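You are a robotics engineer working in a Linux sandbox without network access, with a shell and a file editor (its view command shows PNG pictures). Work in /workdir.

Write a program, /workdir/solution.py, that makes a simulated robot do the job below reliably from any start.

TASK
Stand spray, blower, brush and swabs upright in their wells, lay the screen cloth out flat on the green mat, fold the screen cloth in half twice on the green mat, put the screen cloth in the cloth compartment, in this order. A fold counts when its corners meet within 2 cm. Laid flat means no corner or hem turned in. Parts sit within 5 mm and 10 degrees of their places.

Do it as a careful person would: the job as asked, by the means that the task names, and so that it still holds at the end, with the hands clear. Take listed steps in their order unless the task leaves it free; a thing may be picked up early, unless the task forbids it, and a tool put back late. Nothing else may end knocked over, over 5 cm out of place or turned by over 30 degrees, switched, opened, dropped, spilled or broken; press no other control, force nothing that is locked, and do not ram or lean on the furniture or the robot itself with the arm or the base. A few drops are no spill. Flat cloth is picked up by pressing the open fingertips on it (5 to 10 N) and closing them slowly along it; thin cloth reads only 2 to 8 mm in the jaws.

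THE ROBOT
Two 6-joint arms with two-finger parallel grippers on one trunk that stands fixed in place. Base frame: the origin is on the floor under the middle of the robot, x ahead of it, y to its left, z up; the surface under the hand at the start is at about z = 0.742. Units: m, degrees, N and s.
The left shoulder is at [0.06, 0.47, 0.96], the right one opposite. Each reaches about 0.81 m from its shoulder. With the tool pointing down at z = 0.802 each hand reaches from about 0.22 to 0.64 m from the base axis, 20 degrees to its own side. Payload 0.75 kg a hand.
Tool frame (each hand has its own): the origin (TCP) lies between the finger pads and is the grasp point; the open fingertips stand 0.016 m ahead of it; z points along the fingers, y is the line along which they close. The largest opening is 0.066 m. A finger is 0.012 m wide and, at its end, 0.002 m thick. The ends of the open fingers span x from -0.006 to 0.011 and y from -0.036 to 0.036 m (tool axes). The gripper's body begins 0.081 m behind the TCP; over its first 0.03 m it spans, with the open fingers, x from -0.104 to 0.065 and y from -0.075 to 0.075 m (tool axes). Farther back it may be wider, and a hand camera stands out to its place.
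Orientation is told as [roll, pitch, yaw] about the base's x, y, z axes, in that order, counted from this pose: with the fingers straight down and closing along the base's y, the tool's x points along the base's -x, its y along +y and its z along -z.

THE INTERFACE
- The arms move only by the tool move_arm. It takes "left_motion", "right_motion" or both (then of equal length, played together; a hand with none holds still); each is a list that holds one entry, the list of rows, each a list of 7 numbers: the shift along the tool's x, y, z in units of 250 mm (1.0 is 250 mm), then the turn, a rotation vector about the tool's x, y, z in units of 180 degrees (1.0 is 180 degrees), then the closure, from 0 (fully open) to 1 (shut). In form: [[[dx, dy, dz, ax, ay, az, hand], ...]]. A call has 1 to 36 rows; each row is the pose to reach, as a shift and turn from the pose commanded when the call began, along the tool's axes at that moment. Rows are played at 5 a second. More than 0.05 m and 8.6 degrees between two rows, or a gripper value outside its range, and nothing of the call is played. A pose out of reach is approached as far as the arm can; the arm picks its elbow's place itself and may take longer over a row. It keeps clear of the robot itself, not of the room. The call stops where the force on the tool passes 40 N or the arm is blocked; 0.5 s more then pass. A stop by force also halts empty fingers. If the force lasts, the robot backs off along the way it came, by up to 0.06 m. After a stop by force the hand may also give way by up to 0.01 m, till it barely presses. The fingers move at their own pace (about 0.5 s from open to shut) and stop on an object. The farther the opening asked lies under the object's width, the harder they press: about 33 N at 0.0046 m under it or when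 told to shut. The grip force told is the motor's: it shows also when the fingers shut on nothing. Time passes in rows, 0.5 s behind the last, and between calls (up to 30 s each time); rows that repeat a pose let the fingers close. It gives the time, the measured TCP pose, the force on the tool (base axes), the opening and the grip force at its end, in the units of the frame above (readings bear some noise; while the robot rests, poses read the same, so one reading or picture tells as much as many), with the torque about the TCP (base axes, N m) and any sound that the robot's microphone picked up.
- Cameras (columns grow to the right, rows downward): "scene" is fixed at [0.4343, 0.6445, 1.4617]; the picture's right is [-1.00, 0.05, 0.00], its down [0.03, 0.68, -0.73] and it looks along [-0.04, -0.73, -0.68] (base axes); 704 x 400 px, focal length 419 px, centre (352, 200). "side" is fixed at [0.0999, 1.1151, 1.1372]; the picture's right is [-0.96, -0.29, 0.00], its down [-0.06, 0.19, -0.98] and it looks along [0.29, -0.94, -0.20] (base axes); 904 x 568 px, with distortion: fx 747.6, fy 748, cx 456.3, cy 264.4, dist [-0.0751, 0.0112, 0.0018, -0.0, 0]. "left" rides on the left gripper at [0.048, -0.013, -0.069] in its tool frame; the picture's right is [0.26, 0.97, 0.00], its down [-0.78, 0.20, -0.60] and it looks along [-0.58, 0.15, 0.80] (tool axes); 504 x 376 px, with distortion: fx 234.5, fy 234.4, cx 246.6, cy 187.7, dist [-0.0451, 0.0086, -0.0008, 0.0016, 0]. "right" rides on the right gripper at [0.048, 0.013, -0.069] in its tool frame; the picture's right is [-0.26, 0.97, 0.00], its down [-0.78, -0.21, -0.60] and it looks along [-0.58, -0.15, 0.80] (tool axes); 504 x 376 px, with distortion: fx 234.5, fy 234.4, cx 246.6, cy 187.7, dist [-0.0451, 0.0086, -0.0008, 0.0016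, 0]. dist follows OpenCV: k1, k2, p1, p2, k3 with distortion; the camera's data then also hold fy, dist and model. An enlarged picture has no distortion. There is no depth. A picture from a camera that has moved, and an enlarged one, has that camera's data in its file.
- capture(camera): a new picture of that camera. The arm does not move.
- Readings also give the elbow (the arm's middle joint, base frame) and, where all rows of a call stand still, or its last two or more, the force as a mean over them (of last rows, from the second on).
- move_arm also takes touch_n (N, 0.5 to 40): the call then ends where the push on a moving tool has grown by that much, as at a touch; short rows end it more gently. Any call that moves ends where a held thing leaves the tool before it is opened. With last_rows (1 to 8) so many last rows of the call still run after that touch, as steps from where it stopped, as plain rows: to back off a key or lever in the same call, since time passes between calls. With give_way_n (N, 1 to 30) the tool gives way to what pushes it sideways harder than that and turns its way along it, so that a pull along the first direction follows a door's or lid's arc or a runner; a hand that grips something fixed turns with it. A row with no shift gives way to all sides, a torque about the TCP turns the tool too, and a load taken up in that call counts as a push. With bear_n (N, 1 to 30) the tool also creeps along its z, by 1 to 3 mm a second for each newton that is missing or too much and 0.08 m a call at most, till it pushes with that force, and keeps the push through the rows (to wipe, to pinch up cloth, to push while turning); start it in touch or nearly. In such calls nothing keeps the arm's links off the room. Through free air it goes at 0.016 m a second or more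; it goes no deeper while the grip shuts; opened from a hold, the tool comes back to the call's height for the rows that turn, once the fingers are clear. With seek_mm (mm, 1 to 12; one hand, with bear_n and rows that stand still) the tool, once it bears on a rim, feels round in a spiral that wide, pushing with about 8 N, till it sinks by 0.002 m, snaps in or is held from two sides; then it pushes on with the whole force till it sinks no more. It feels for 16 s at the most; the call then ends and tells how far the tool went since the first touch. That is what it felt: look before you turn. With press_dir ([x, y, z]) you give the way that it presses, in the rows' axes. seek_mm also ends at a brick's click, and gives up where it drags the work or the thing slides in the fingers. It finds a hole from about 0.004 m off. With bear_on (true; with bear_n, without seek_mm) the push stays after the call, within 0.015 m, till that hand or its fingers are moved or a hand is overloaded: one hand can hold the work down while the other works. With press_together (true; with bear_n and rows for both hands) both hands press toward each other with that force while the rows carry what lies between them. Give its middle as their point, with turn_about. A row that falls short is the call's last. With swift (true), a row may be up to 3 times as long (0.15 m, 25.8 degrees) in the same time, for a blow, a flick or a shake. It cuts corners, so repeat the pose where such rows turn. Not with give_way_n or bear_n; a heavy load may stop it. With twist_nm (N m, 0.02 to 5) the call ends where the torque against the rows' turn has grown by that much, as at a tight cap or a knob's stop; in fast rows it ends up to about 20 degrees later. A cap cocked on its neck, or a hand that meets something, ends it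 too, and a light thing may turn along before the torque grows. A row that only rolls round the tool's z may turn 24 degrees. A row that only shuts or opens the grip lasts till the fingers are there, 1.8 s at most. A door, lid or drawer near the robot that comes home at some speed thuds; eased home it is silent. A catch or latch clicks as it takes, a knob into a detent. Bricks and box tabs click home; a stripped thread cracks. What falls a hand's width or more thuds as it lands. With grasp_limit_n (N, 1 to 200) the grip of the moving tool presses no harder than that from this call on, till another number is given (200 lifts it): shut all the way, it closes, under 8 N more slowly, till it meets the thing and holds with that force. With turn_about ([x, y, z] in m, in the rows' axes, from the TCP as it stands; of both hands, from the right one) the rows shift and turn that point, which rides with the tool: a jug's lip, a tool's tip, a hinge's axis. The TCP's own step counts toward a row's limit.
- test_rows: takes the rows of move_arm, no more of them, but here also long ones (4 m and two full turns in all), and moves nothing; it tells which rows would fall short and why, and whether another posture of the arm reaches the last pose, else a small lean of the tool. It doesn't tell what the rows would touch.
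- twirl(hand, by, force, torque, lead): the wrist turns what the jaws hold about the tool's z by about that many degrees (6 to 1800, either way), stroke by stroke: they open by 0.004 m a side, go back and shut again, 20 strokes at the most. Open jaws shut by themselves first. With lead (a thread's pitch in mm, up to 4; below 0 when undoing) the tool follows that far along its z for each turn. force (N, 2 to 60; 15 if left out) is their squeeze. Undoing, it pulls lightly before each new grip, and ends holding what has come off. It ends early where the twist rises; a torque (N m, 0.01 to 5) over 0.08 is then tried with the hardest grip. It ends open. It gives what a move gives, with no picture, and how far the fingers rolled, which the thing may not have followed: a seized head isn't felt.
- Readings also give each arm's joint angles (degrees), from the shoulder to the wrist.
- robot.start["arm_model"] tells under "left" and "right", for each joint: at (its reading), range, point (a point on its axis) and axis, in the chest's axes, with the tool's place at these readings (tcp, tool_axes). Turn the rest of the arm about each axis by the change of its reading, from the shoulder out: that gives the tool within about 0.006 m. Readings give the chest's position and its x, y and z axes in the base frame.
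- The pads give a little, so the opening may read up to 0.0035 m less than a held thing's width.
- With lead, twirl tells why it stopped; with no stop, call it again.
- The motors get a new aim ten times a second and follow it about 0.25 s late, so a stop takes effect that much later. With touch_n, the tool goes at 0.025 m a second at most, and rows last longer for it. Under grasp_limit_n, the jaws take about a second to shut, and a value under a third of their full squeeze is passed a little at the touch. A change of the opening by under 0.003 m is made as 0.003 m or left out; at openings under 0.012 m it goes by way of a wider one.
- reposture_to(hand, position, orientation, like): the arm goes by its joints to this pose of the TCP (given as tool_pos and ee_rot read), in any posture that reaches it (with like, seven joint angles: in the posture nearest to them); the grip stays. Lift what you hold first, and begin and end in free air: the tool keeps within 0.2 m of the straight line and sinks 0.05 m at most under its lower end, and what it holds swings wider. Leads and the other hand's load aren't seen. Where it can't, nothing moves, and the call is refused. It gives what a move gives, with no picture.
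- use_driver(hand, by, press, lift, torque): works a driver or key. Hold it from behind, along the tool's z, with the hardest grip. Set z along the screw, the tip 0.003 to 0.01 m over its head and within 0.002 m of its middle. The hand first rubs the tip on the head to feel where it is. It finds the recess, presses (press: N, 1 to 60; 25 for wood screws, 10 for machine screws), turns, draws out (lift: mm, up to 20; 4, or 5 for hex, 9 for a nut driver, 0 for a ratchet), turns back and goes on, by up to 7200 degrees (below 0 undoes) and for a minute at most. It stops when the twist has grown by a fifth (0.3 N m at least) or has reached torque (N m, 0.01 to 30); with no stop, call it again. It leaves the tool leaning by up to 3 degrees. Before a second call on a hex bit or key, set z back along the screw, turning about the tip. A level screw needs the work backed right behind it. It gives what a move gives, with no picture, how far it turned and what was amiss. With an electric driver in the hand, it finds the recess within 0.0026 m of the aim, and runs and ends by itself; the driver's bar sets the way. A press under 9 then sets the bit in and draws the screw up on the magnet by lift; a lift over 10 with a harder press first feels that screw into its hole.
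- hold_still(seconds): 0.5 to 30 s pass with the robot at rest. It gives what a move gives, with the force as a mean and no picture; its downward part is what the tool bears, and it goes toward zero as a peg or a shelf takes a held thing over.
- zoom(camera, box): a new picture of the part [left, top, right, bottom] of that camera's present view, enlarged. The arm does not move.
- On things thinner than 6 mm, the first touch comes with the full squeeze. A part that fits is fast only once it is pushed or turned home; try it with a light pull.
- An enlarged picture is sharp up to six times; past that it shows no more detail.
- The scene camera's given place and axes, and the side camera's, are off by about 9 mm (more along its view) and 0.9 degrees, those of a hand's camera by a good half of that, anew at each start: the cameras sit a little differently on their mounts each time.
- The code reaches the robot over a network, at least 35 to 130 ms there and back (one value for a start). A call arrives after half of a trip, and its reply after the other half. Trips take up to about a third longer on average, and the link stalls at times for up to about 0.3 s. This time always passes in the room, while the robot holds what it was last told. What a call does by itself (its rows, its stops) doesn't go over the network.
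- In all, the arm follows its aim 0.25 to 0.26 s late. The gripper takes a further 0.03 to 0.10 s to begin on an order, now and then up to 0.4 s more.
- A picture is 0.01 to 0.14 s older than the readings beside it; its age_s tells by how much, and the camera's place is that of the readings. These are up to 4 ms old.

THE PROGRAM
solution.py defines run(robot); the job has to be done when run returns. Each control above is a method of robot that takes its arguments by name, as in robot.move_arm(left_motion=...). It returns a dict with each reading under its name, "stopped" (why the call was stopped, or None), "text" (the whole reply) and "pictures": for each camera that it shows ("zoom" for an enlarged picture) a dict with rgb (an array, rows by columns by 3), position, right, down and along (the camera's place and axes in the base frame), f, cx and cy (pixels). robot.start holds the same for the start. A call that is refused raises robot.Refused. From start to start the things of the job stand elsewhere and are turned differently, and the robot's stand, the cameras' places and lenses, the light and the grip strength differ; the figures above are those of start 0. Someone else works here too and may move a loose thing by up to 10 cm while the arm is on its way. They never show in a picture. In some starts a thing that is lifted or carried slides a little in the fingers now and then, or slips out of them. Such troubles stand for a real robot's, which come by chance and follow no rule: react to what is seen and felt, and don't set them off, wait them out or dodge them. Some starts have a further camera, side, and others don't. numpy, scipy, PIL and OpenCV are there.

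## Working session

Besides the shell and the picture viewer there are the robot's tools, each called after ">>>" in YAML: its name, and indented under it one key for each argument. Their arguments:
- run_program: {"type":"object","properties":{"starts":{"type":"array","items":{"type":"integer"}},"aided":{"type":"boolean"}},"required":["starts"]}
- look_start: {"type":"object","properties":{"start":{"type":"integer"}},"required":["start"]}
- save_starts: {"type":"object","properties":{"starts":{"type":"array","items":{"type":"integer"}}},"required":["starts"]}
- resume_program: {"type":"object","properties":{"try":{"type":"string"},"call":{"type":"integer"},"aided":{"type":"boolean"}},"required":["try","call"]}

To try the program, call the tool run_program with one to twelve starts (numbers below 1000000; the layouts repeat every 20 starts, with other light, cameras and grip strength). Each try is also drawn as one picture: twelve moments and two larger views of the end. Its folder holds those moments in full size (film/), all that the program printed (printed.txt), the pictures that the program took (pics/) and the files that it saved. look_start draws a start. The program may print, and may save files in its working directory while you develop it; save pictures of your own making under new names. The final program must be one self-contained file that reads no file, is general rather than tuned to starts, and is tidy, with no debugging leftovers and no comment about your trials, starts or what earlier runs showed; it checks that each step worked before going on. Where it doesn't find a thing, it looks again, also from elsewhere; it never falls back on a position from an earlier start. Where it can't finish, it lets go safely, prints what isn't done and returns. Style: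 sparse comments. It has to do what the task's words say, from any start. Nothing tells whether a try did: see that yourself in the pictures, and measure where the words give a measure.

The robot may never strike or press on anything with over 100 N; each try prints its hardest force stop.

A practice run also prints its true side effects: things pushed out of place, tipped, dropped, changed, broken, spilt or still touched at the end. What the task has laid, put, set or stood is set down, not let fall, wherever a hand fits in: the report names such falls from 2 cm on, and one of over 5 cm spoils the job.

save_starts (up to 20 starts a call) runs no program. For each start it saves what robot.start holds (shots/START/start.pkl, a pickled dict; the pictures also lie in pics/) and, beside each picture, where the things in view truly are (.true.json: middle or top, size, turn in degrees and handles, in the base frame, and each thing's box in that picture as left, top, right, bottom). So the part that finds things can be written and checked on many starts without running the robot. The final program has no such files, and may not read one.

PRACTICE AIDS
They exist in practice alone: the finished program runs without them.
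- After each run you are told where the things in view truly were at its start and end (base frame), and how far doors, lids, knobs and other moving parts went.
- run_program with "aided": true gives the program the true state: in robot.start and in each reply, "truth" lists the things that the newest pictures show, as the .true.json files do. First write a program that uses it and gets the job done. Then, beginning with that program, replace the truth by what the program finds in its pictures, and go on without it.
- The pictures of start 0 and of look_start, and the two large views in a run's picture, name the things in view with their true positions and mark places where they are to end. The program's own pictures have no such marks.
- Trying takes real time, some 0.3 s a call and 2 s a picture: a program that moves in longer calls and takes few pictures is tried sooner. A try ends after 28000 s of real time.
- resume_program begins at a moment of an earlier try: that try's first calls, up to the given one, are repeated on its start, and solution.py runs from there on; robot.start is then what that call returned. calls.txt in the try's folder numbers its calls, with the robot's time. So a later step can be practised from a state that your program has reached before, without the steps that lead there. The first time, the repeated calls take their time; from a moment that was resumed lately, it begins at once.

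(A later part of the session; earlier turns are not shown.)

View /workdir/tmp/m1.png

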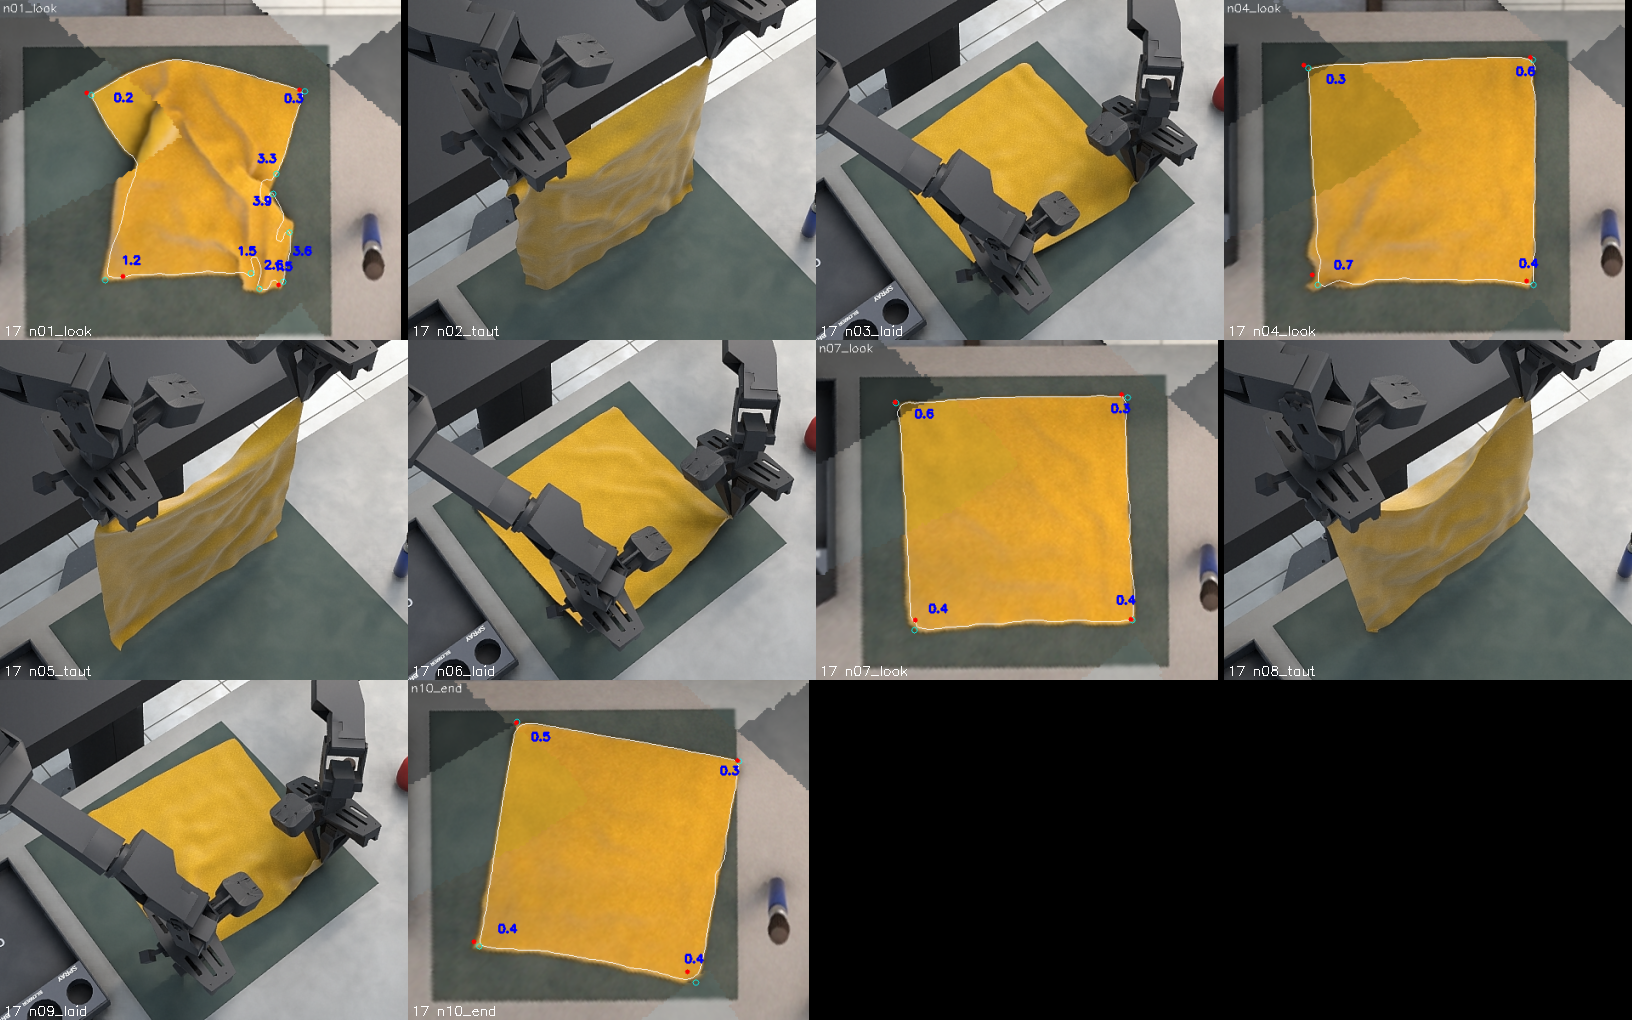

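```bash
cd /workdir; ls; ls src dev; wc -l src/* dev/devtools.py dev/xlib.py; cat src/a_geometry.py
```

```text
dev
pics
runs
shots
solution.py
src
start0
tmp
view
dev:
__pycache__
base0.py
build.py
cal0.pkl
cal2.pkl
cal5.pkl
cal8.pkl
cam0.py
devtools.py
fit0.py
fit1.py
fit2.py
fit3.py
fit4.py
lib.py
mont.py
sheet.py
t1.py
t2.py
t3.py
t4.py
t5.py
x1.py
x2.py
x3.py
x4.py
x5.py
x6.py
x7.py
x8.py
x9.py
xlib.py

src:
a_geometry.py
b_arms.py
c_calibration.py
e_sheet.py
f_flatten.py
  176 src/a_geometry.py
  366 src/b_arms.py
  188 src/c_calibration.py
  107 src/e_sheet.py
  195 src/f_flatten.py
   79 dev/devtools.py
   32 dev/xlib.py
 1143 total
"""Packs a cleaning kit: four upright items into their wells, then the cloth, flattened and folded twice."""
import itertools

import cv2
import numpy as np
from scipy.ndimage import gaussian_filter, map_coordinates
from scipy.optimize import least_squares
from scipy.spatial.transform import Rotation

HANDS = ("left", "right")
TABLE_Z = 0.740
MAT_Z = 0.742
UP = np.array([0.0, 0.0, 1.0])
POINTING_DOWN = np.diag([-1.0, 1.0, -1.0])
JAW = 0.066
TIP = 0.016


class GiveUp(Exception):
    """A step could not be done."""


# ---------------------------------------------------------------- geometry

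def norm(v):
    return np.linalg.norm(v, axis=-1)


def unit(v):
    v = np.asarray(v, float)
    return v / np.maximum(norm(v), 1e-12)[..., None]


def rotation(vector):
    return cv2.Rodrigues(np.asarray(vector, float))[0]


def turn_between(a, b):
    """Rotation vector, in base axes, that takes orientation a to b."""
    return Rotation.from_matrix(b @ a.T).as_rotvec()


def yawed(degrees):
    return rotation(UP * np.radians(degrees))


def facing(heading, lean=0.0, spin=0.0):
    """Fingers down, rolled by spin, then leaning towards the heading."""
    return yawed(heading) @ rotation([0, -np.radians(lean), 0]) @ yawed(spin) @ POINTING_DOWN


def tilt_of(pose):
    """Rotation vector that takes fingers pointing down to those of the pose."""
    axis = np.cross(-UP, pose[1][:, 2])
    return unit(axis) * np.arctan2(norm(axis), -pose[1][2, 2])


def lean_of(pose):
    return np.degrees(norm(tilt_of(pose)))


def bearing(v):
    return np.degrees(np.arctan2(v[1], v[0]))


def towards(degrees):
    return np.array([np.cos(np.radians(degrees)), np.sin(np.radians(degrees))])


def wrap(degrees, period=360.0):
    return (degrees + period / 2) % period - period / 2


def at(xy, z):
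    return np.array([xy[0], xy[1], z], float)


def left_of(v):
    return np.stack([-v[..., 1], v[..., 0]], -1)


def blobs(mask, least=1):
    """Connected parts of a mask, largest first."""
    count, labels, stats, _ = cv2.connectedComponentsWithStats(mask.astype(np.uint8))
    order = 1 + np.argsort(-stats[1:, cv2.CC_STAT_AREA])
    return [labels == k for k in order if stats[k, cv2.CC_STAT_AREA] >= least]


def morph(mask, operation, size):
    kernel = cv2.getStructuringElement(cv2.MORPH_ELLIPSE, (size, size))
    return cv2.morphologyEx(mask.astype(np.uint8), operation, kernel) > 0


def sample(image, pixels, outside=np.nan):
    where = np.moveaxis(np.asarray(pixels)[..., ::-1], -1, 0)
    return map_coordinates(image, where, order=1, cval=outside)


class View:
    """A picture and the pose of the camera that took it."""

    def __init__(self, picture):
        self.rgb = picture["rgb"]
        self.size = np.array(self.rgb.shape[1::-1])
        self.focal = np.array([picture["f"], picture.get("fy", picture["f"])])
        self.centre = np.array([picture["cx"], picture["cy"]]) - 0.5
        self.dist = np.asarray(picture.get("dist", np.zeros(5)), float)
        u, _, v = np.linalg.svd(np.array([picture["right"], picture["down"], picture["along"]]).T)
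        self.told = (np.array(picture["position"], float), u @ v)
        self.position, self.axes = self.told

    def project(self, points, pose=None):
        position, axes = pose or (self.position, self.axes)
        c = (np.asarray(points) - position) @ axes
        depth = np.maximum(c[..., 2], 1e-4)
        x, y = c[..., 0] / depth, c[..., 1] / depth
        k1, k2, p1, p2, k3 = self.dist
        r = np.minimum(x * x + y * y, 3.0)
        s = 1 + r * (k1 + r * (k2 + r * k3))
        near = r < 3.0
        xd = x * s + near * (2 * p1 * x * y + p2 * (r + 2 * x * x))
        yd = y * s + near * (p1 * (r + 2 * y * y) + 2 * p2 * x * y)
        return np.stack([xd, yd], -1) * self.focal + self.centre

    def rays(self, pixels):
        pixels = np.asarray(pixels, float)
        flat = ((pixels - self.centre) / self.focal).reshape(-1, 1, 2)
        flat = cv2.undistortPoints(flat, np.eye(3), self.dist).reshape(pixels.shape)
        return unit(np.concatenate([flat, np.ones(flat.shape[:-1] + (1,))], -1) @ self.axes.T)

    def on_plane(self, pixels, z):
        rays = self.rays(pixels)
        return self.position + rays * ((z - self.position[2]) / np.minimum(rays[..., 2:], -1e-3))

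    def inside(self, pixels, margin=0):
        return np.all((pixels >= margin) & (pixels <= self.size - 1 - margin), -1)

    def shows(self, points):
        """Whether points are in the picture and not behind an arm or the camera's own fingers."""
        rays = unit(points - self.position)
        free = self.inside(self.project(points), 2)
        for centre, radius in self.balls:
            free &= rays @ (centre - self.position) < np.sqrt(max(norm(centre - self.position) ** 2 - radius ** 2, 0))
        if self.tool is not None:
            eye, rays = (self.position - self.tool[0]) @ self.tool[1], rays @ self.tool[1]
            for back in np.linspace(0, 0.075, 22):
                p = eye + rays * ((TIP + 0.003 - back - eye[2]) / np.maximum(rays[..., 2:], 0.01))
                beyond = abs(p[..., 1]) - self.gap / 2
                free &= (abs(p[..., 0] - 0.002) > 0.011 + 0.2 * back) | (beyond < -0.004) | (beyond > 0.008 + 0.6 * back)
        return free

    def colours(self, blur=0.8):
        """Log brightness and the log ratios red/green and blue/green."""
        log = np.log(gaussian_filter(self.rgb.astype(np.float32), (blur, blur, 0)) + 3)
        return log.mean(2), log[..., 0] - log[..., 1], log[..., 2] - log[..., 1]


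class Raster:
    """A grid on a level plane, onto which views are warped. Rows run along x, columns along y."""

    def __init__(self, low, high, step):
        self.low, self.step = np.asarray(low, float), step
        self.shape = tuple(np.ceil((np.asarray(high) - self.low) / step).astype(int))
        self.xy = self.low + np.moveaxis(np.indices(self.shape), 0, -1) * step

    def warp(self, view, image, z, outside=0):
        pixels = view.project(np.dstack([self.xy, np.full(self.shape, z)]))
        pixels = np.clip(pixels, -1e4, 1e4).astype(np.float32)
        return cv2.remap(image.astype(np.float32), pixels, None, cv2.INTER_LINEAR, borderValue=[outside] * 3)

    def cells(self, xy):
        """Points as (column, row), the order that OpenCV uses."""
        return ((np.asarray(xy)[..., :2] - self.low) / self.step)[..., ::-1]

    def points(self, cells):
        return self.low + np.asarray(cells, float)[..., ::-1] * self.step
```

```bash
cd /workdir; cat src/b_arms.py
```

```text
# ---------------------------------------------------------------- arms

JOINTS = [0, 1, 3, 4, 5, 6]
# How far each joint trails its aim, by friction and by droop: a fixed part and a part per N m.
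FRICTION = np.radians([[0.17, 0.50, 0.48, 0.17, 0.24, 0.20], [0, 0.10, 0, 0, 0, 0]])
DROOP = np.radians([[0, 0.25, 0, 0, 0, 0], [0, 0.17, 0.11, 0.7, 0.38, 0]])
# Error terms of an arm: joint zeros, sag per N m, stand shift, camera shift, camera turn.
ERROR_MEAN = np.r_[np.zeros(6), np.radians([0, 0.04, 0.13, 0, -0.3, 0]), np.zeros(9)]
ERROR_SPREAD = np.r_[np.radians([1, 1, 1, 3, 1.5, 3]), np.radians([0.01, 0.03, 0.05, 0.3, 0.2, 0.1]),
                     [0.003] * 3, [0.005] * 3, np.radians([0.5] * 3)]


class Arm:
    """Kinematics of one arm, with the errors between its readings and its true pose."""

    def __init__(self, side, start):
        model = start["arm_model"][side]
        chest, chest_axes = np.array(start["chest position"]), np.array(start["chest axes"]).T
        self.side = side
        self.zero = np.radians(model["at"])[JOINTS]
        self.limits = np.radians(model["range"])[JOINTS]
        self.pivots = chest + np.array(model["point"])[JOINTS] @ chest_axes.T
        self.hinges = unit(np.array(model["axis"])[JOINTS] @ chest_axes.T)
        u, _, v = np.linalg.svd(chest_axes @ np.array(model["tool_axes"]).T)
        self.home = (chest + chest_axes @ model["tcp"], u @ v)
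        self.shoulder = self.pivots[1]
        self.hand_length = norm(self.home[0] - self.pivots[4])
        self.links = norm(np.diff(self.pivots[[1, 2, 4]], axis=0))
        self.span = self.links.sum()
        upper, lower = unit(np.diff(self.pivots[[1, 2, 4]], axis=0))
        self.straight_elbow = self.zero[2] - np.arccos(upper @ lower)
        position, axes = View(start["pictures"][side]).told
        tcp = np.array(start[side + "_tool_pos"])
        self.mount = (self.home[1].T @ (position - tcp), self.home[1].T @ axes)
        self.errors = ERROR_MEAN.copy()
        self.joints = self.zero.copy()
        self.read(start)
        self.wanted = self.joints.copy()
        self.aim = self.forward(self.joints)[:2]
        self.aim_known = False
        self.goal = self.pose
        self.closure = float(np.clip(1 - self.gap / JAW, 0, 1))

    def forward(self, joints):
        turn, shift, pivots, hinges = np.eye(3), np.zeros(3), [], []
        for pivot, hinge, angle in zip(self.pivots, self.hinges, joints - self.zero):
            pivots.append(turn @ pivot + shift)
            hinges.append(turn @ hinge)
            step = rotation(hinge * angle)
            shift = shift + turn @ (pivot - step @ pivot)
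            turn = turn @ step
        return turn @ self.home[0] + shift, turn @ self.home[1], np.array(pivots), np.array(hinges)

    def inverse(self, position, axes, joints):
        stretch = position - self.hand_length * axes[:, 2] - self.shoulder
        position = position - unit(stretch) * max(0.0, norm(stretch) - self.span + 0.001)
        for _ in range(25):
            p, r, pivots, hinges = self.forward(joints)
            miss = np.r_[position - p, turn_between(r, axes)]
            if norm(miss) < 2e-5:
                break
            jacobian = np.vstack([np.cross(hinges, p - pivots).T, hinges.T])
            step = np.linalg.solve(jacobian.T @ jacobian + 1e-5 * np.eye(6), jacobian.T @ miss)
            joints = joints + step * min(1.0, 0.3 / norm(step))
            joints[2] = max(joints[2], self.straight_elbow + 0.05)
        return joints

    def torques(self, joints):
        tcp, axes, pivots, hinges = self.forward(joints)
        centres = np.array([pivots[0], *((pivots[1:5] + pivots[2:6]) / 2), tcp - axes @ [0.01, 0, 0.095]])
        weights = -9.81 * np.outer([0, 0.8, 0.35, 0.4, 0.12, 0.55], UP)
        return np.array([np.cross(centres[j:] - pivots[j], weights[j:]).sum(0) @ hinges[j] for j in range(6)])

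    def servo_aim(self, joints, way):
        """The joint aim that brings the arm to these joints when it moves this way (-1 to 1 for each)."""
        load = self.torques(joints)
        return joints - DROOP[0] - DROOP[1] * load + way * (FRICTION[0] + FRICTION[1] * abs(load))

    def true_pose(self, joints, errors=None, torques=None):
        errors = self.errors if errors is None else errors
        torques = self.torques(joints) if torques is None else torques
        position, axes = self.forward(joints + errors[:6] + errors[6:12] * torques)[:2]
        return position + errors[12:15], axes

    def joints_for(self, pose, seed):
        """The joint readings at which the tool truly has this pose."""
        joints = self.inverse(pose[0] - self.errors[12:15], pose[1], seed + self.errors[:6]) - self.errors[:6]
        return joints - self.errors[6:12] * self.torques(joints)

    def camera(self, tool, errors=None):
        errors = self.errors if errors is None else errors
        return (tool[0] + tool[1] @ (self.mount[0] + errors[15:18]),
                tool[1] @ rotation(errors[18:21]) @ self.mount[1])

    def joints_of(self, view):
        axes = view.told[1] @ self.mount[1].T
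        return self.inverse(view.told[0] - axes @ self.mount[0], axes, self.joints)

    def read(self, reply):
        axes = Rotation.from_euler("xyz", reply[self.side + "_ee_rot"], degrees=True).as_matrix() @ POINTING_DOWN
        rough = np.radians(reply[self.side + "_joint angles"])[JOINTS]
        self.joints = self.inverse(np.array(reply[self.side + "_tool_pos"]), axes, rough)
        self.gap = reply[self.side + "_finger_gap"]

    @property
    def pose(self):
        return self.true_pose(self.joints)

    def outward(self, point):
        return bearing(np.asarray(point)[:2] - self.shoulder[:2])

    def can(self, pose):
        """Whether the pose is in reach, clear of the joints' ends and of a straight wrist."""
        position, axes = pose
        stretch = position - self.hand_length * axes[:, 2] - self.shoulder
        length, (upper, lower) = norm(stretch), self.links
        if not 0.19 < length < self.span - 0.014:
            return False
        rise = np.arcsin(stretch[2] / length)
        raised = rise + np.arccos((upper ** 2 + length ** 2 - lower ** 2) / (2 * upper * length))
        slope = rise - np.arccos((lower ** 2 + length ** 2 - upper ** 2) / (2 * lower * length))
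        out = unit(at(stretch, 0))
        forearm = out * np.cos(slope) + UP * np.sin(slope)
        hinge = unit(np.cross(forearm, axes[:, 2]))
        return (raised > np.radians(11) and hinge @ np.cross(UP, out) > -0.5 and hinge @ axes[:, 1] > -0.93
                and np.cos(np.radians(119)) < forearm @ axes[:, 2] < np.cos(np.radians(20)))

    def reach(self, point, yaw=None, least=0, most=70, ahead=0.0):
        """The pose at a point that leans outward no more than it has to, or None."""
        out = self.outward(point)
        for lean in np.arange(least, most + 0.1, 2):
            axes = facing(out, lean, 0 if yaw is None else yaw - out)
            if self.can((point - ahead * axes[:, 2], axes)):
                return point - ahead * axes[:, 2], axes
        return None

    def level(self, point, yaw):
        """The most upright pose that has both fingertips at the height of the point, or None."""
        for lean in sorted(range(-30, 41, 2), key=abs):
            axes = facing(yaw, lean)
            if self.can((point - TIP * axes[:, 2], axes)):
                return point - TIP * axes[:, 2], axes
        return None

    def bulk(self):
        """Balls, as (centre, radius), that enclose the arm and the hand."""
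        tcp, axes = self.pose
        joints = self.forward(self.joints + self.errors[:6])[2][[1, 2, 4]]
        chain = np.vstack([self.shoulder - 0.1 * UP, joints, tcp - 0.12 * axes[:, 2]])
        balls = [(p, 0.07) for a, b in zip(chain, chain[1:]) for p in np.linspace(a, b, 6)]
        return balls + [(tcp + axes @ [x, 0, z], radius) for x, z, radius in (
            (-0.05, -0.13, 0.1), (0.02, -0.11, 0.09), (0.06, -0.075, 0.045), (0, -0.055, 0.03 + self.gap / 2),
            (0, -0.025, 0.02 + self.gap / 2), (0, 0.003, 0.015 + self.gap / 2))]

    def above(self, pose, height):
        """A pose higher up with the same yaw."""
        return self.reach(pose[0] + height * UP, self.yaw(pose)) or (pose[0] + height * UP, pose[1])

    def yaw(self, pose):
        return bearing(-(rotation(-tilt_of(pose)) @ pose[1])[:, 0])

    def blend(self, a, b, part):
        """Orientation between two poses; the roll goes the way round that the wrist allows."""
        def split(pose):
            out = self.outward(pose[0])
            return np.r_[tilt_of(pose), out + wrap(self.yaw(pose) - out)]
        mixed = split(a) * (1 - part) + split(b) * part
        return rotation(mixed[:3]) @ facing(mixed[3])

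    def line(self, start, end, count):
        return [(start[0] + (end[0] - start[0]) * k / count, self.blend(start, end, k / count))
                for k in range(1, count + 1)]

    def rows_needed(self, start, end, speed):
        path = [start] + self.line(start, end, 4)
        turn = sum(norm(turn_between(a[1], b[1])) for a, b in zip(path, path[1:]))
        return max(1, int(np.ceil(max(norm(end[0] - start[0]) / (speed / 5), np.degrees(turn) / 6.5))))


class Rig:
    """The robot, moved and looked through in true coordinates."""

    def __init__(self, robot):
        self.robot = robot
        self.arms = {side: Arm(side, robot.start) for side in HANDS}
        self.scene = View(robot.start["pictures"]["scene"]).told
        self.reply = robot.start

    def take(self, reply):
        self.reply = reply
        for arm in self.arms.values():
            arm.read(reply)
        return reply

    def send(self, plans, **options):
        """Plays lists of (joint aims, closure). Gives the reason of a stop, or None."""
        rows = {side: [(*self.arms[side].forward(q)[:2], closure) for q, closure in plan]
                for side, plan in plans.items()}
        last = {side: self.arms[side].aim for side in plans}
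        steps = []
        for row in zip(*rows.values()):
            row = dict(zip(rows, row))
            turns = {side: turn_between(last[side][1], row[side][1]) for side in row}
            longest = max(max(norm(row[s][0] - last[s][0]) / 0.049, norm(turns[s]) / 0.147) for s in row)
            parts = 1 + int(longest / (3 if options.get("swift") else 1))
            for part in np.arange(1, parts + 1) / parts:
                steps.append({s: (last[s][0] + (row[s][0] - last[s][0]) * part,
                                  rotation(turns[s] * part) @ last[s][1], row[s][2]) for s in row})
            last = row
        for chunk in np.array_split(np.arange(len(steps)), -(-len(steps) // 36)):
            motions = {}
            for side in plans:
                origin, axes = self.arms[side].aim
                motions[side + "_motion"] = [[
                    [*map(float, axes.T @ (p - origin) / 0.25), *map(float, axes.T @ turn_between(axes, r) / np.pi),
                     float(np.clip(closure, 0, 1))] for p, r, closure in (steps[k][side] for k in chunk)]]
            stopped = self.take(self.robot.move_arm(**motions, **options))["stopped"]
            for side in plans:
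                arm = self.arms[side]
                arm.aim, arm.closure = steps[chunk[-1]][side][:2], steps[chunk[-1]][side][2]
                if stopped:
                    arm.aim, arm.goal, arm.wanted = arm.forward(arm.joints)[:2], arm.pose, arm.joints
                    arm.aim_known = False
            if stopped:
                return stopped
        return None

    def follow(self, paths, closures=None, relax=True, **options):
        """Follows equally long lists of true poses, leading each joint by its friction."""
        plans = {}
        for side, path in paths.items():
            arm = self.arms[side]
            joints, ways = [arm.wanted], [np.zeros(6)]
            for pose in path:
                joints.append(arm.joints_for(pose, joints[-1]))
                ways.append(np.clip(ways[-1] + (joints[-1] - joints[-2]) / np.radians(0.3), -1, 1))
            shut = np.broadcast_to((closures or {}).get(side, arm.closure), len(path))
            plans[side] = [(arm.servo_aim(q, way), c) for q, way, c in zip(joints[1:], ways[1:], shut)]
            if relax:
                plans[side] += [plans[side][-1]] * 2 + [(arm.servo_aim(joints[-1], 0), shut[-1])]
            arm.goal, arm.wanted = path[-1], joints[-1]
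        return self.send(plans, **options)

    def move(self, speed=0.17, closures=None, relax=True, **routes):
        """Goes in straight lines through a pose, or a list of poses, for each hand given."""
        routes = {side: route if isinstance(route, list) else [route] for side, route in routes.items()}
        paths = {side: [self.arms[side].goal] for side in routes}
        for side in routes:
            arm = self.arms[side]
            if not arm.aim_known and arm.goal[0][2] > TABLE_Z + 0.04:
                self.synchronise(side)
        for leg in zip(*routes.values()):
            count = max(self.arms[side].rows_needed(paths[side][-1], end, speed) for side, end in zip(routes, leg))
            for side, end in zip(routes, leg):
                paths[side] += self.arms[side].line(paths[side][-1], end, count)
        stopped = self.follow({side: path[1:] for side, path in paths.items()}, closures, relax)
        for side in routes:
            arm = self.arms[side]
            if abs(arm.wanted - arm.joints).max() > np.radians(2.5) or norm(arm.pose[0] - arm.goal[0]) > 0.009:
                arm.aim_known = False
        return stopped

    def settle(self, *sides, within=0.0012):
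        """Nudges the joints until the tools are at their goals."""
        extra = {side: np.zeros(6) for side in sides}
        for side in sides:
            if not self.arms[side].aim_known and self.arms[side].goal[0][2] > TABLE_Z + 0.04:
                self.synchronise(side)
        for _ in range(4):
            plans = {}
            for side in sides:
                arm = self.arms[side]
                miss = arm.wanted - arm.joints
                if norm(arm.pose[0] - arm.goal[0]) > within or norm(miss) > np.radians(1.0):
                    extra[side] = np.where(extra[side] * miss > 0, extra[side], 0) + 0.7 * miss.clip(-0.02, 0.02)
                    push = arm.servo_aim(arm.wanted + extra[side], 0.9 * np.tanh(miss / np.radians(0.04)))
                    plans[side] = [(push, arm.closure)] * 3 + [(arm.servo_aim(arm.wanted, 0), arm.closure)]
            if not plans or self.send(plans):
                return

    def synchronise(self, side):
        """Makes the controller's aim known again; only in free air."""
        arm = self.arms[side]
        position, axes = arm.forward(arm.servo_aim(arm.wanted, 0))[:2]
        angles = Rotation.from_matrix(axes @ POINTING_DOWN).as_euler("xyz", degrees=True)
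        like = np.zeros(7)
        like[JOINTS] = np.degrees(arm.wanted)
        try:
            self.take(self.robot.reposture_to(hand=side, position=position.tolist(), orientation=angles.tolist(),
                                              like=like.tolist()))
            arm.aim, arm.aim_known = (position, axes), True
        except self.robot.Refused:
            pass

    def jaws(self, openings, rows=2, **options):
        """Sets the opening, in metres, of each hand given."""
        plans = {}
        for side, opening in openings.items():
            arm = self.arms[side]
            still = arm.inverse(*arm.aim, arm.wanted)
            plans[side] = [(still, closure) for closure in np.linspace(arm.closure, 1 - opening / JAW, rows + 1)[1:]]
        return self.send(plans, **options)

    def press(self, side, force, opening=None, rows=3, way=-UP, **options):
        """Bears with a force, straight down unless told otherwise, and may close the fingers meanwhile."""
        arm = self.arms[side]
        opening = JAW * (1 - arm.closure) if opening is None else opening
        aim = arm.aim
        stopped = self.jaws({side: opening}, rows, bear_n=force, press_dir=(way @ aim[1]).tolist(), **options)
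        if not stopped:
            arm.aim = (aim[0] + way * (way @ (arm.forward(arm.joints)[0] - aim[0])), aim[1])
        arm.goal, arm.wanted, arm.aim_known = arm.pose, arm.joints, False
        return stopped

    def look(self, camera, box=None):
        if box is None:
            view = View(self.robot.capture(camera=camera)["pictures"][camera])
        else:
            view = View(self.robot.zoom(camera=camera, box=[int(v) for v in box])["pictures"]["zoom"])
        view.camera, view.tool = camera, None
        view.balls = [ball for side in HANDS if side != camera for ball in self.arms[side].bulk()]
        if camera == "scene":
            view.position, view.axes = self.scene
        else:
            arm = self.arms[camera]
            view.joints, view.gap = arm.joints_of(view), arm.gap
            view.tool = arm.true_pose(view.joints)
            view.position, view.axes = arm.camera(view.tool)
        return view

    def look_at(self, camera, points, margin=1.15):
        """An enlarged picture that takes in these points."""
        frame = View(self.robot.start["pictures"][camera])
        pose = self.scene if camera == "scene" else self.arms[camera].camera(self.arms[camera].pose)
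        pixels = np.clip(frame.project(points, pose), 0, frame.size)
        low, high = pixels.min(0), pixels.max(0)
        half = frame.size / 2 * np.clip(((high - low) * margin / frame.size).max(), 1 / 6, 1)
        middle = np.clip((low + high) / 2, half, frame.size - half)
        if half[0] > 0.45 * frame.size[0]:
            return self.look(camera)
        return self.look(camera, np.round(np.r_[middle - half, middle + half]))

    def lift(self, *sides, height=0.87):
        """Raises those hands straight up that are lower than this."""
        low = {side: self.arms[side].goal for side in sides if self.arms[side].goal[0][2] < height - 0.01}
        if low:
            self.move(relax=False, **{side: [(pose[0] + 0.03 * UP, pose[1]), self.arms[side].above(pose, max(height - pose[0][2], 0.03))]
                                      for side, pose in low.items()})

    def vantage(self, side, target, distance):
        """A pose from which the hand's camera sees the target between the open fingers."""
        arm = self.arms[side]
        for lean in range(0, 62, 3):
            axes = facing(arm.outward(target), lean)
            pose = (target - axes @ (arm.mount[0] + distance * unit([-0.42, 0, 1])), axes)
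            if arm.can(pose):
                return pose
        return self.parked(side)

    def parked(self, side):
        arm = self.arms[side]
        out = 12.0 if side == "left" else -20.0
        return at(arm.shoulder[:2] + 0.27 * towards(out), 1.03), facing(out)

    def park(self, *sides):
        self.move(speed=0.22, **{side: self.parked(side) for side in sides or HANDS})
```

```bash
cd /workdir; cat src/c_calibration.py
```

```text
# ---------------------------------------------------------------- calibration on the mat

# Tool positions from the mat's middle, with lean and spin, from which the hand cameras see the mat.
SURVEY = {
    "right": [(-0.16, -0.36, 1.02, 0, 50), (-0.02, -0.33, 0.88, 15, 80), (0.08, -0.30, 0.95, -5, 100),
              (0.06, -0.16, 1.04, 0, 70), (-0.08, -0.20, 0.86, 5, 20), (-0.18, -0.14, 0.90, 25, -10),
              (-0.16, -0.02, 1.05, -20, -30), (-0.18, 0.10, 0.93, 5, -85), (-0.04, 0.10, 0.98, 30, -60),
              (-0.12, -0.06, 1.08, -10, 10)],
    "left": [(-0.12, 0.50, 1.00, -10, -65), (0.06, 0.46, 0.96, 10, -75), (0.18, 0.36, 0.97, 40, -95),
             (0.02, 0.30, 1.06, 0, -45), (-0.14, 0.32, 0.95, 5, -5), (-0.20, 0.18, 1.06, -10, 30),
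             (-0.18, 0.08, 0.92, 30, 60), (-0.08, 0.08, 0.95, 45, 10), (0.02, 0.16, 0.94, 40, -45),
             (-0.12, 0.24, 1.08, -15, -15)],
}


class Rectangle:
    def __init__(self, centre, yaw, size):
        self.centre, self.yaw, self.size = np.array(centre, float), float(yaw), np.array(size, float)
        self.axes = np.array([towards(yaw), towards(yaw + 90)])

    @classmethod
    def around(cls, points):
        centre, size, yaw = cv2.minAreaRect(np.float32(points) * 1000)
        swap = round((yaw - wrap(yaw, 90)) / 90) % 2
        return cls(np.array(centre) / 1000, wrap(yaw, 90), np.array(size[::-1] if swap else size) / 1000)

    def point(self, local):
        return self.centre + np.asarray(local) @ self.axes

    def local(self, xy):
        return (np.asarray(xy)[..., :2] - self.centre) @ self.axes.T

    def corners(self, z=None):
        xy = self.point(np.array([[-1, -1], [1, -1], [1, 1], [-1, 1]]) * self.size / 2)
        return xy if z is None else np.c_[xy, np.full(4, z)]


def greenness(view):
    _, red, blue = view.colours(1.0)
    return np.where(abs(red - blue) < 0.5, -(red + blue) / 2, 0.0)


def rough_mat(view):
    grid = Raster((0.15, -0.7), (0.9, 0.5), 0.004)
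    green = gaussian_filter(grid.warp(view, greenness(view).clip(-0.05, 0.3), MAT_Z), 1.0)
    wide = cv2.blur(green, (55, 55))
    middle = grid.xy[np.unravel_index(wide.argmax(), grid.shape)]
    distance = abs(grid.xy - middle).max(2)
    inside, outside = np.median(green[distance < 0.12]), np.percentile(green[(distance > 0.24) & (distance < 0.32)], 60)
    parts = blobs(morph(green > (inside + outside) / 2, cv2.MORPH_OPEN, 13), 0.05 / grid.step ** 2)
    if not parts or inside < outside + 0.06:
        return None
    mat = Rectangle.around(grid.xy[parts[0]])
    return mat if mat.size.min() > 0.3 and mat.size.max() < 0.5 else None


def mat_outline(mat, spots, position):
    """Points on the mat's outline, given as (side, part); near sides show their lower edge."""
    corners = mat.corners()
    side = spots[:, 0].astype(int)
    start, end = corners[side], corners[(side + 1) % 4]
    near = (left_of(end - start) * (position[:2] - start)).sum(1) < 0
    return np.c_[start + (end - start) * spots[:, 1:2], np.where(near, TABLE_Z, MAT_Z)]


def mat_edges(view, mat, reach):
    """Steps from mat to table near the expected outline: rows of (side, part, pixel, normal)."""
    spots = np.array(list(itertools.product(range(4), np.linspace(0.03, 0.97, 40))))
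    points = mat_outline(mat, spots, view.position)
    pixels = view.project(points)
    normals = left_of(unit(view.project(mat_outline(mat, spots + [0, 0.002], view.position)) - pixels))
    offsets = np.arange(-reach - 6, reach + 6.1, 0.5)
    lines = pixels[:, None] + offsets[:, None] * normals[:, None]
    light, green = sample(view.rgb.mean(2), lines), sample(greenness(view), lines)
    k = np.arange(12, len(offsets) - 12)
    inner, outer = k[:, None] - np.arange(6, 13), k[:, None] + np.arange(6, 13)
    dark, bright = light[:, inner].mean(2), light[:, outer].mean(2)
    fits = ((bright > 1.35 * dark) & (green[:, inner].mean(2) > green[:, outer].mean(2) + 0.06)
            & (green[:, outer].mean(2) < 0.07) & (abs(light[:, k + 6] - light[:, k + 12]) < 0.25 * (bright - dark)))
    step = np.where(fits, light[:, k + 2] - light[:, k - 2], 0)
    found = []
    for i in np.flatnonzero(step.max(1) > 6):
        best = k[step[i].argmax()]
        weight = np.diff(light[i, best - 5:best + 6]).clip(0) ** 2
        offset = weight @ (offsets[best - 5:best + 5] + 0.25) / weight.sum()
        found.append(np.r_[spots[i], pixels[i] + offset * normals[i], normals[i]])
    return np.array(found).reshape(-1, 6)


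def edge_misses(view, mat, edges, pose):
    pixels = view.project(mat_outline(mat, edges, pose[0]), pose)
    return ((pixels - edges[:, 2:4]) * edges[:, 4:6]).sum(1)


def align_to_mat(view, mat, reaches, spread=(0.03, 0.1)):
    """Fits the view's pose to the mat and gives the edge points that agree with it."""
    position, axes = view.position, view.axes
    change, edges = np.zeros(6), np.zeros((0, 6))
    for reach in reaches:
        edges = mat_edges(view, mat, reach)
        if len(edges) < 12:
            return edges[:0]

        def misses(x):
            return np.r_[edge_misses(view, mat, edges, (position + x[:3], rotation(x[3:]) @ axes)),
                         x / np.repeat(spread, 3)]
        change = least_squares(misses, change, loss="soft_l1", f_scale=0.5).x
        view.position, view.axes = position + change[:3], rotation(change[3:]) @ axes
    return edges[abs(edge_misses(view, mat, edges, (view.position, view.axes))) < 1.0]


def adjust(rig, mat, views):
    """Fits both arms' error terms and the mat to all edge points at once."""
    count = len(ERROR_MEAN)
    first = np.r_[mat.centre, mat.yaw, mat.size]
    spread = np.r_[ERROR_SPREAD, ERROR_SPREAD, 0.03, 0.03, 3.0, 0.02, 0.02]
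    mean = np.r_[ERROR_MEAN, ERROR_MEAN, first]
    torques = [rig.arms[view.camera].torques(view.joints) for view in views]

    def unpack(x):
        x = mean + x * spread
        return {"left": x[:count], "right": x[count:2 * count]}, Rectangle(x[-5:-3], x[-3], x[-2:])

    def pose_of(view, load, errors):
        arm = rig.arms[view.camera]
        return arm.camera(arm.true_pose(view.joints, errors[view.camera], load), errors[view.camera])

    def misses(x):
        errors, guess = unpack(x)
        edge = np.concatenate([edge_misses(view, guess, view.edges, pose_of(view, load, errors))
                               for view, load in zip(views, torques)])
        return np.r_[0.8 * edge / (1 + (edge / 0.7) ** 2) ** 0.25, x]

    now = np.r_[rig.arms["left"].errors, rig.arms["right"].errors, first]
    fit = least_squares(misses, (now - mean) / spread, max_nfev=25)
    errors, mat = unpack(fit.x)
    for side in HANDS:
        rig.arms[side].errors = errors[side]
    for view, load in zip(views, torques):
        view.position, view.axes = pose_of(view, load, errors)
    return mat, float(np.median(abs(fit.fun[:-len(mean)])))


def find_mat(rig):
    mat = rough_mat(rig.look("scene"))
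    for y in (-0.35, -0.1):
        if mat is None:
            rig.move(right=rig.vantage("right", np.array([0.46, y, MAT_Z]), 0.55))
            mat = rough_mat(rig.look("right"))
    if mat is None:
        raise GiveUp("the green mat was not found")
    return mat


def calibrate(rig):
    """Finds the mat, and on it the errors of both arms and of the scene camera."""
    rig.move(**{side: (at(arm.goal[0], max(arm.goal[0][2], 1.02)), arm.goal[1]) for side, arm in rig.arms.items()},
             closures={side: 0.0 for side in HANDS})
    rig.park()
    mat, views = find_mat(rig), []
    for side, spots in SURVEY.items():
        arm = rig.arms[side]
        for dx, dy, z, lean, spin in spots:
            point = at(mat.centre + [dx, dy], z)
            pose = arm.reach(point, arm.outward(point) + spin, least=lean, most=55)
            if pose:
                rig.move(speed=0.22, **{side: pose})
                views.append(rig.look(side))
                views[-1].edges = align_to_mat(views[-1], mat, (50, 12, 3))
        rig.park(side)
    mat, _ = adjust(rig, mat, [view for view in views if len(view.edges)])
    for reach in (5, 2):
        for view in views:
            arm = rig.arms[view.camera]
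            view.position, view.axes = arm.camera(arm.true_pose(view.joints))
            view.edges = mat_edges(view, mat, reach)
        mat, miss = adjust(rig, mat, [view for view in views if len(view.edges)])
    if miss > 0.8 or any(sum(len(v.edges) for v in views if v.camera == side) < 200 for side in HANDS):
        raise GiveUp("the arms could not be calibrated on the mat")
    for arm in rig.arms.values():
        arm.goal = arm.true_pose(arm.wanted)
    scene = rig.look("scene")
    align_to_mat(scene, mat, (28, 8, 3))
    rig.scene = (scene.position, scene.axes)
    scene = rig.look_at("scene", mat.corners(MAT_Z))
    align_to_mat(scene, mat, (8, 3), spread=(0.01, 0.02))
    rig.scene = (scene.position, scene.axes)
    return mat, views
```

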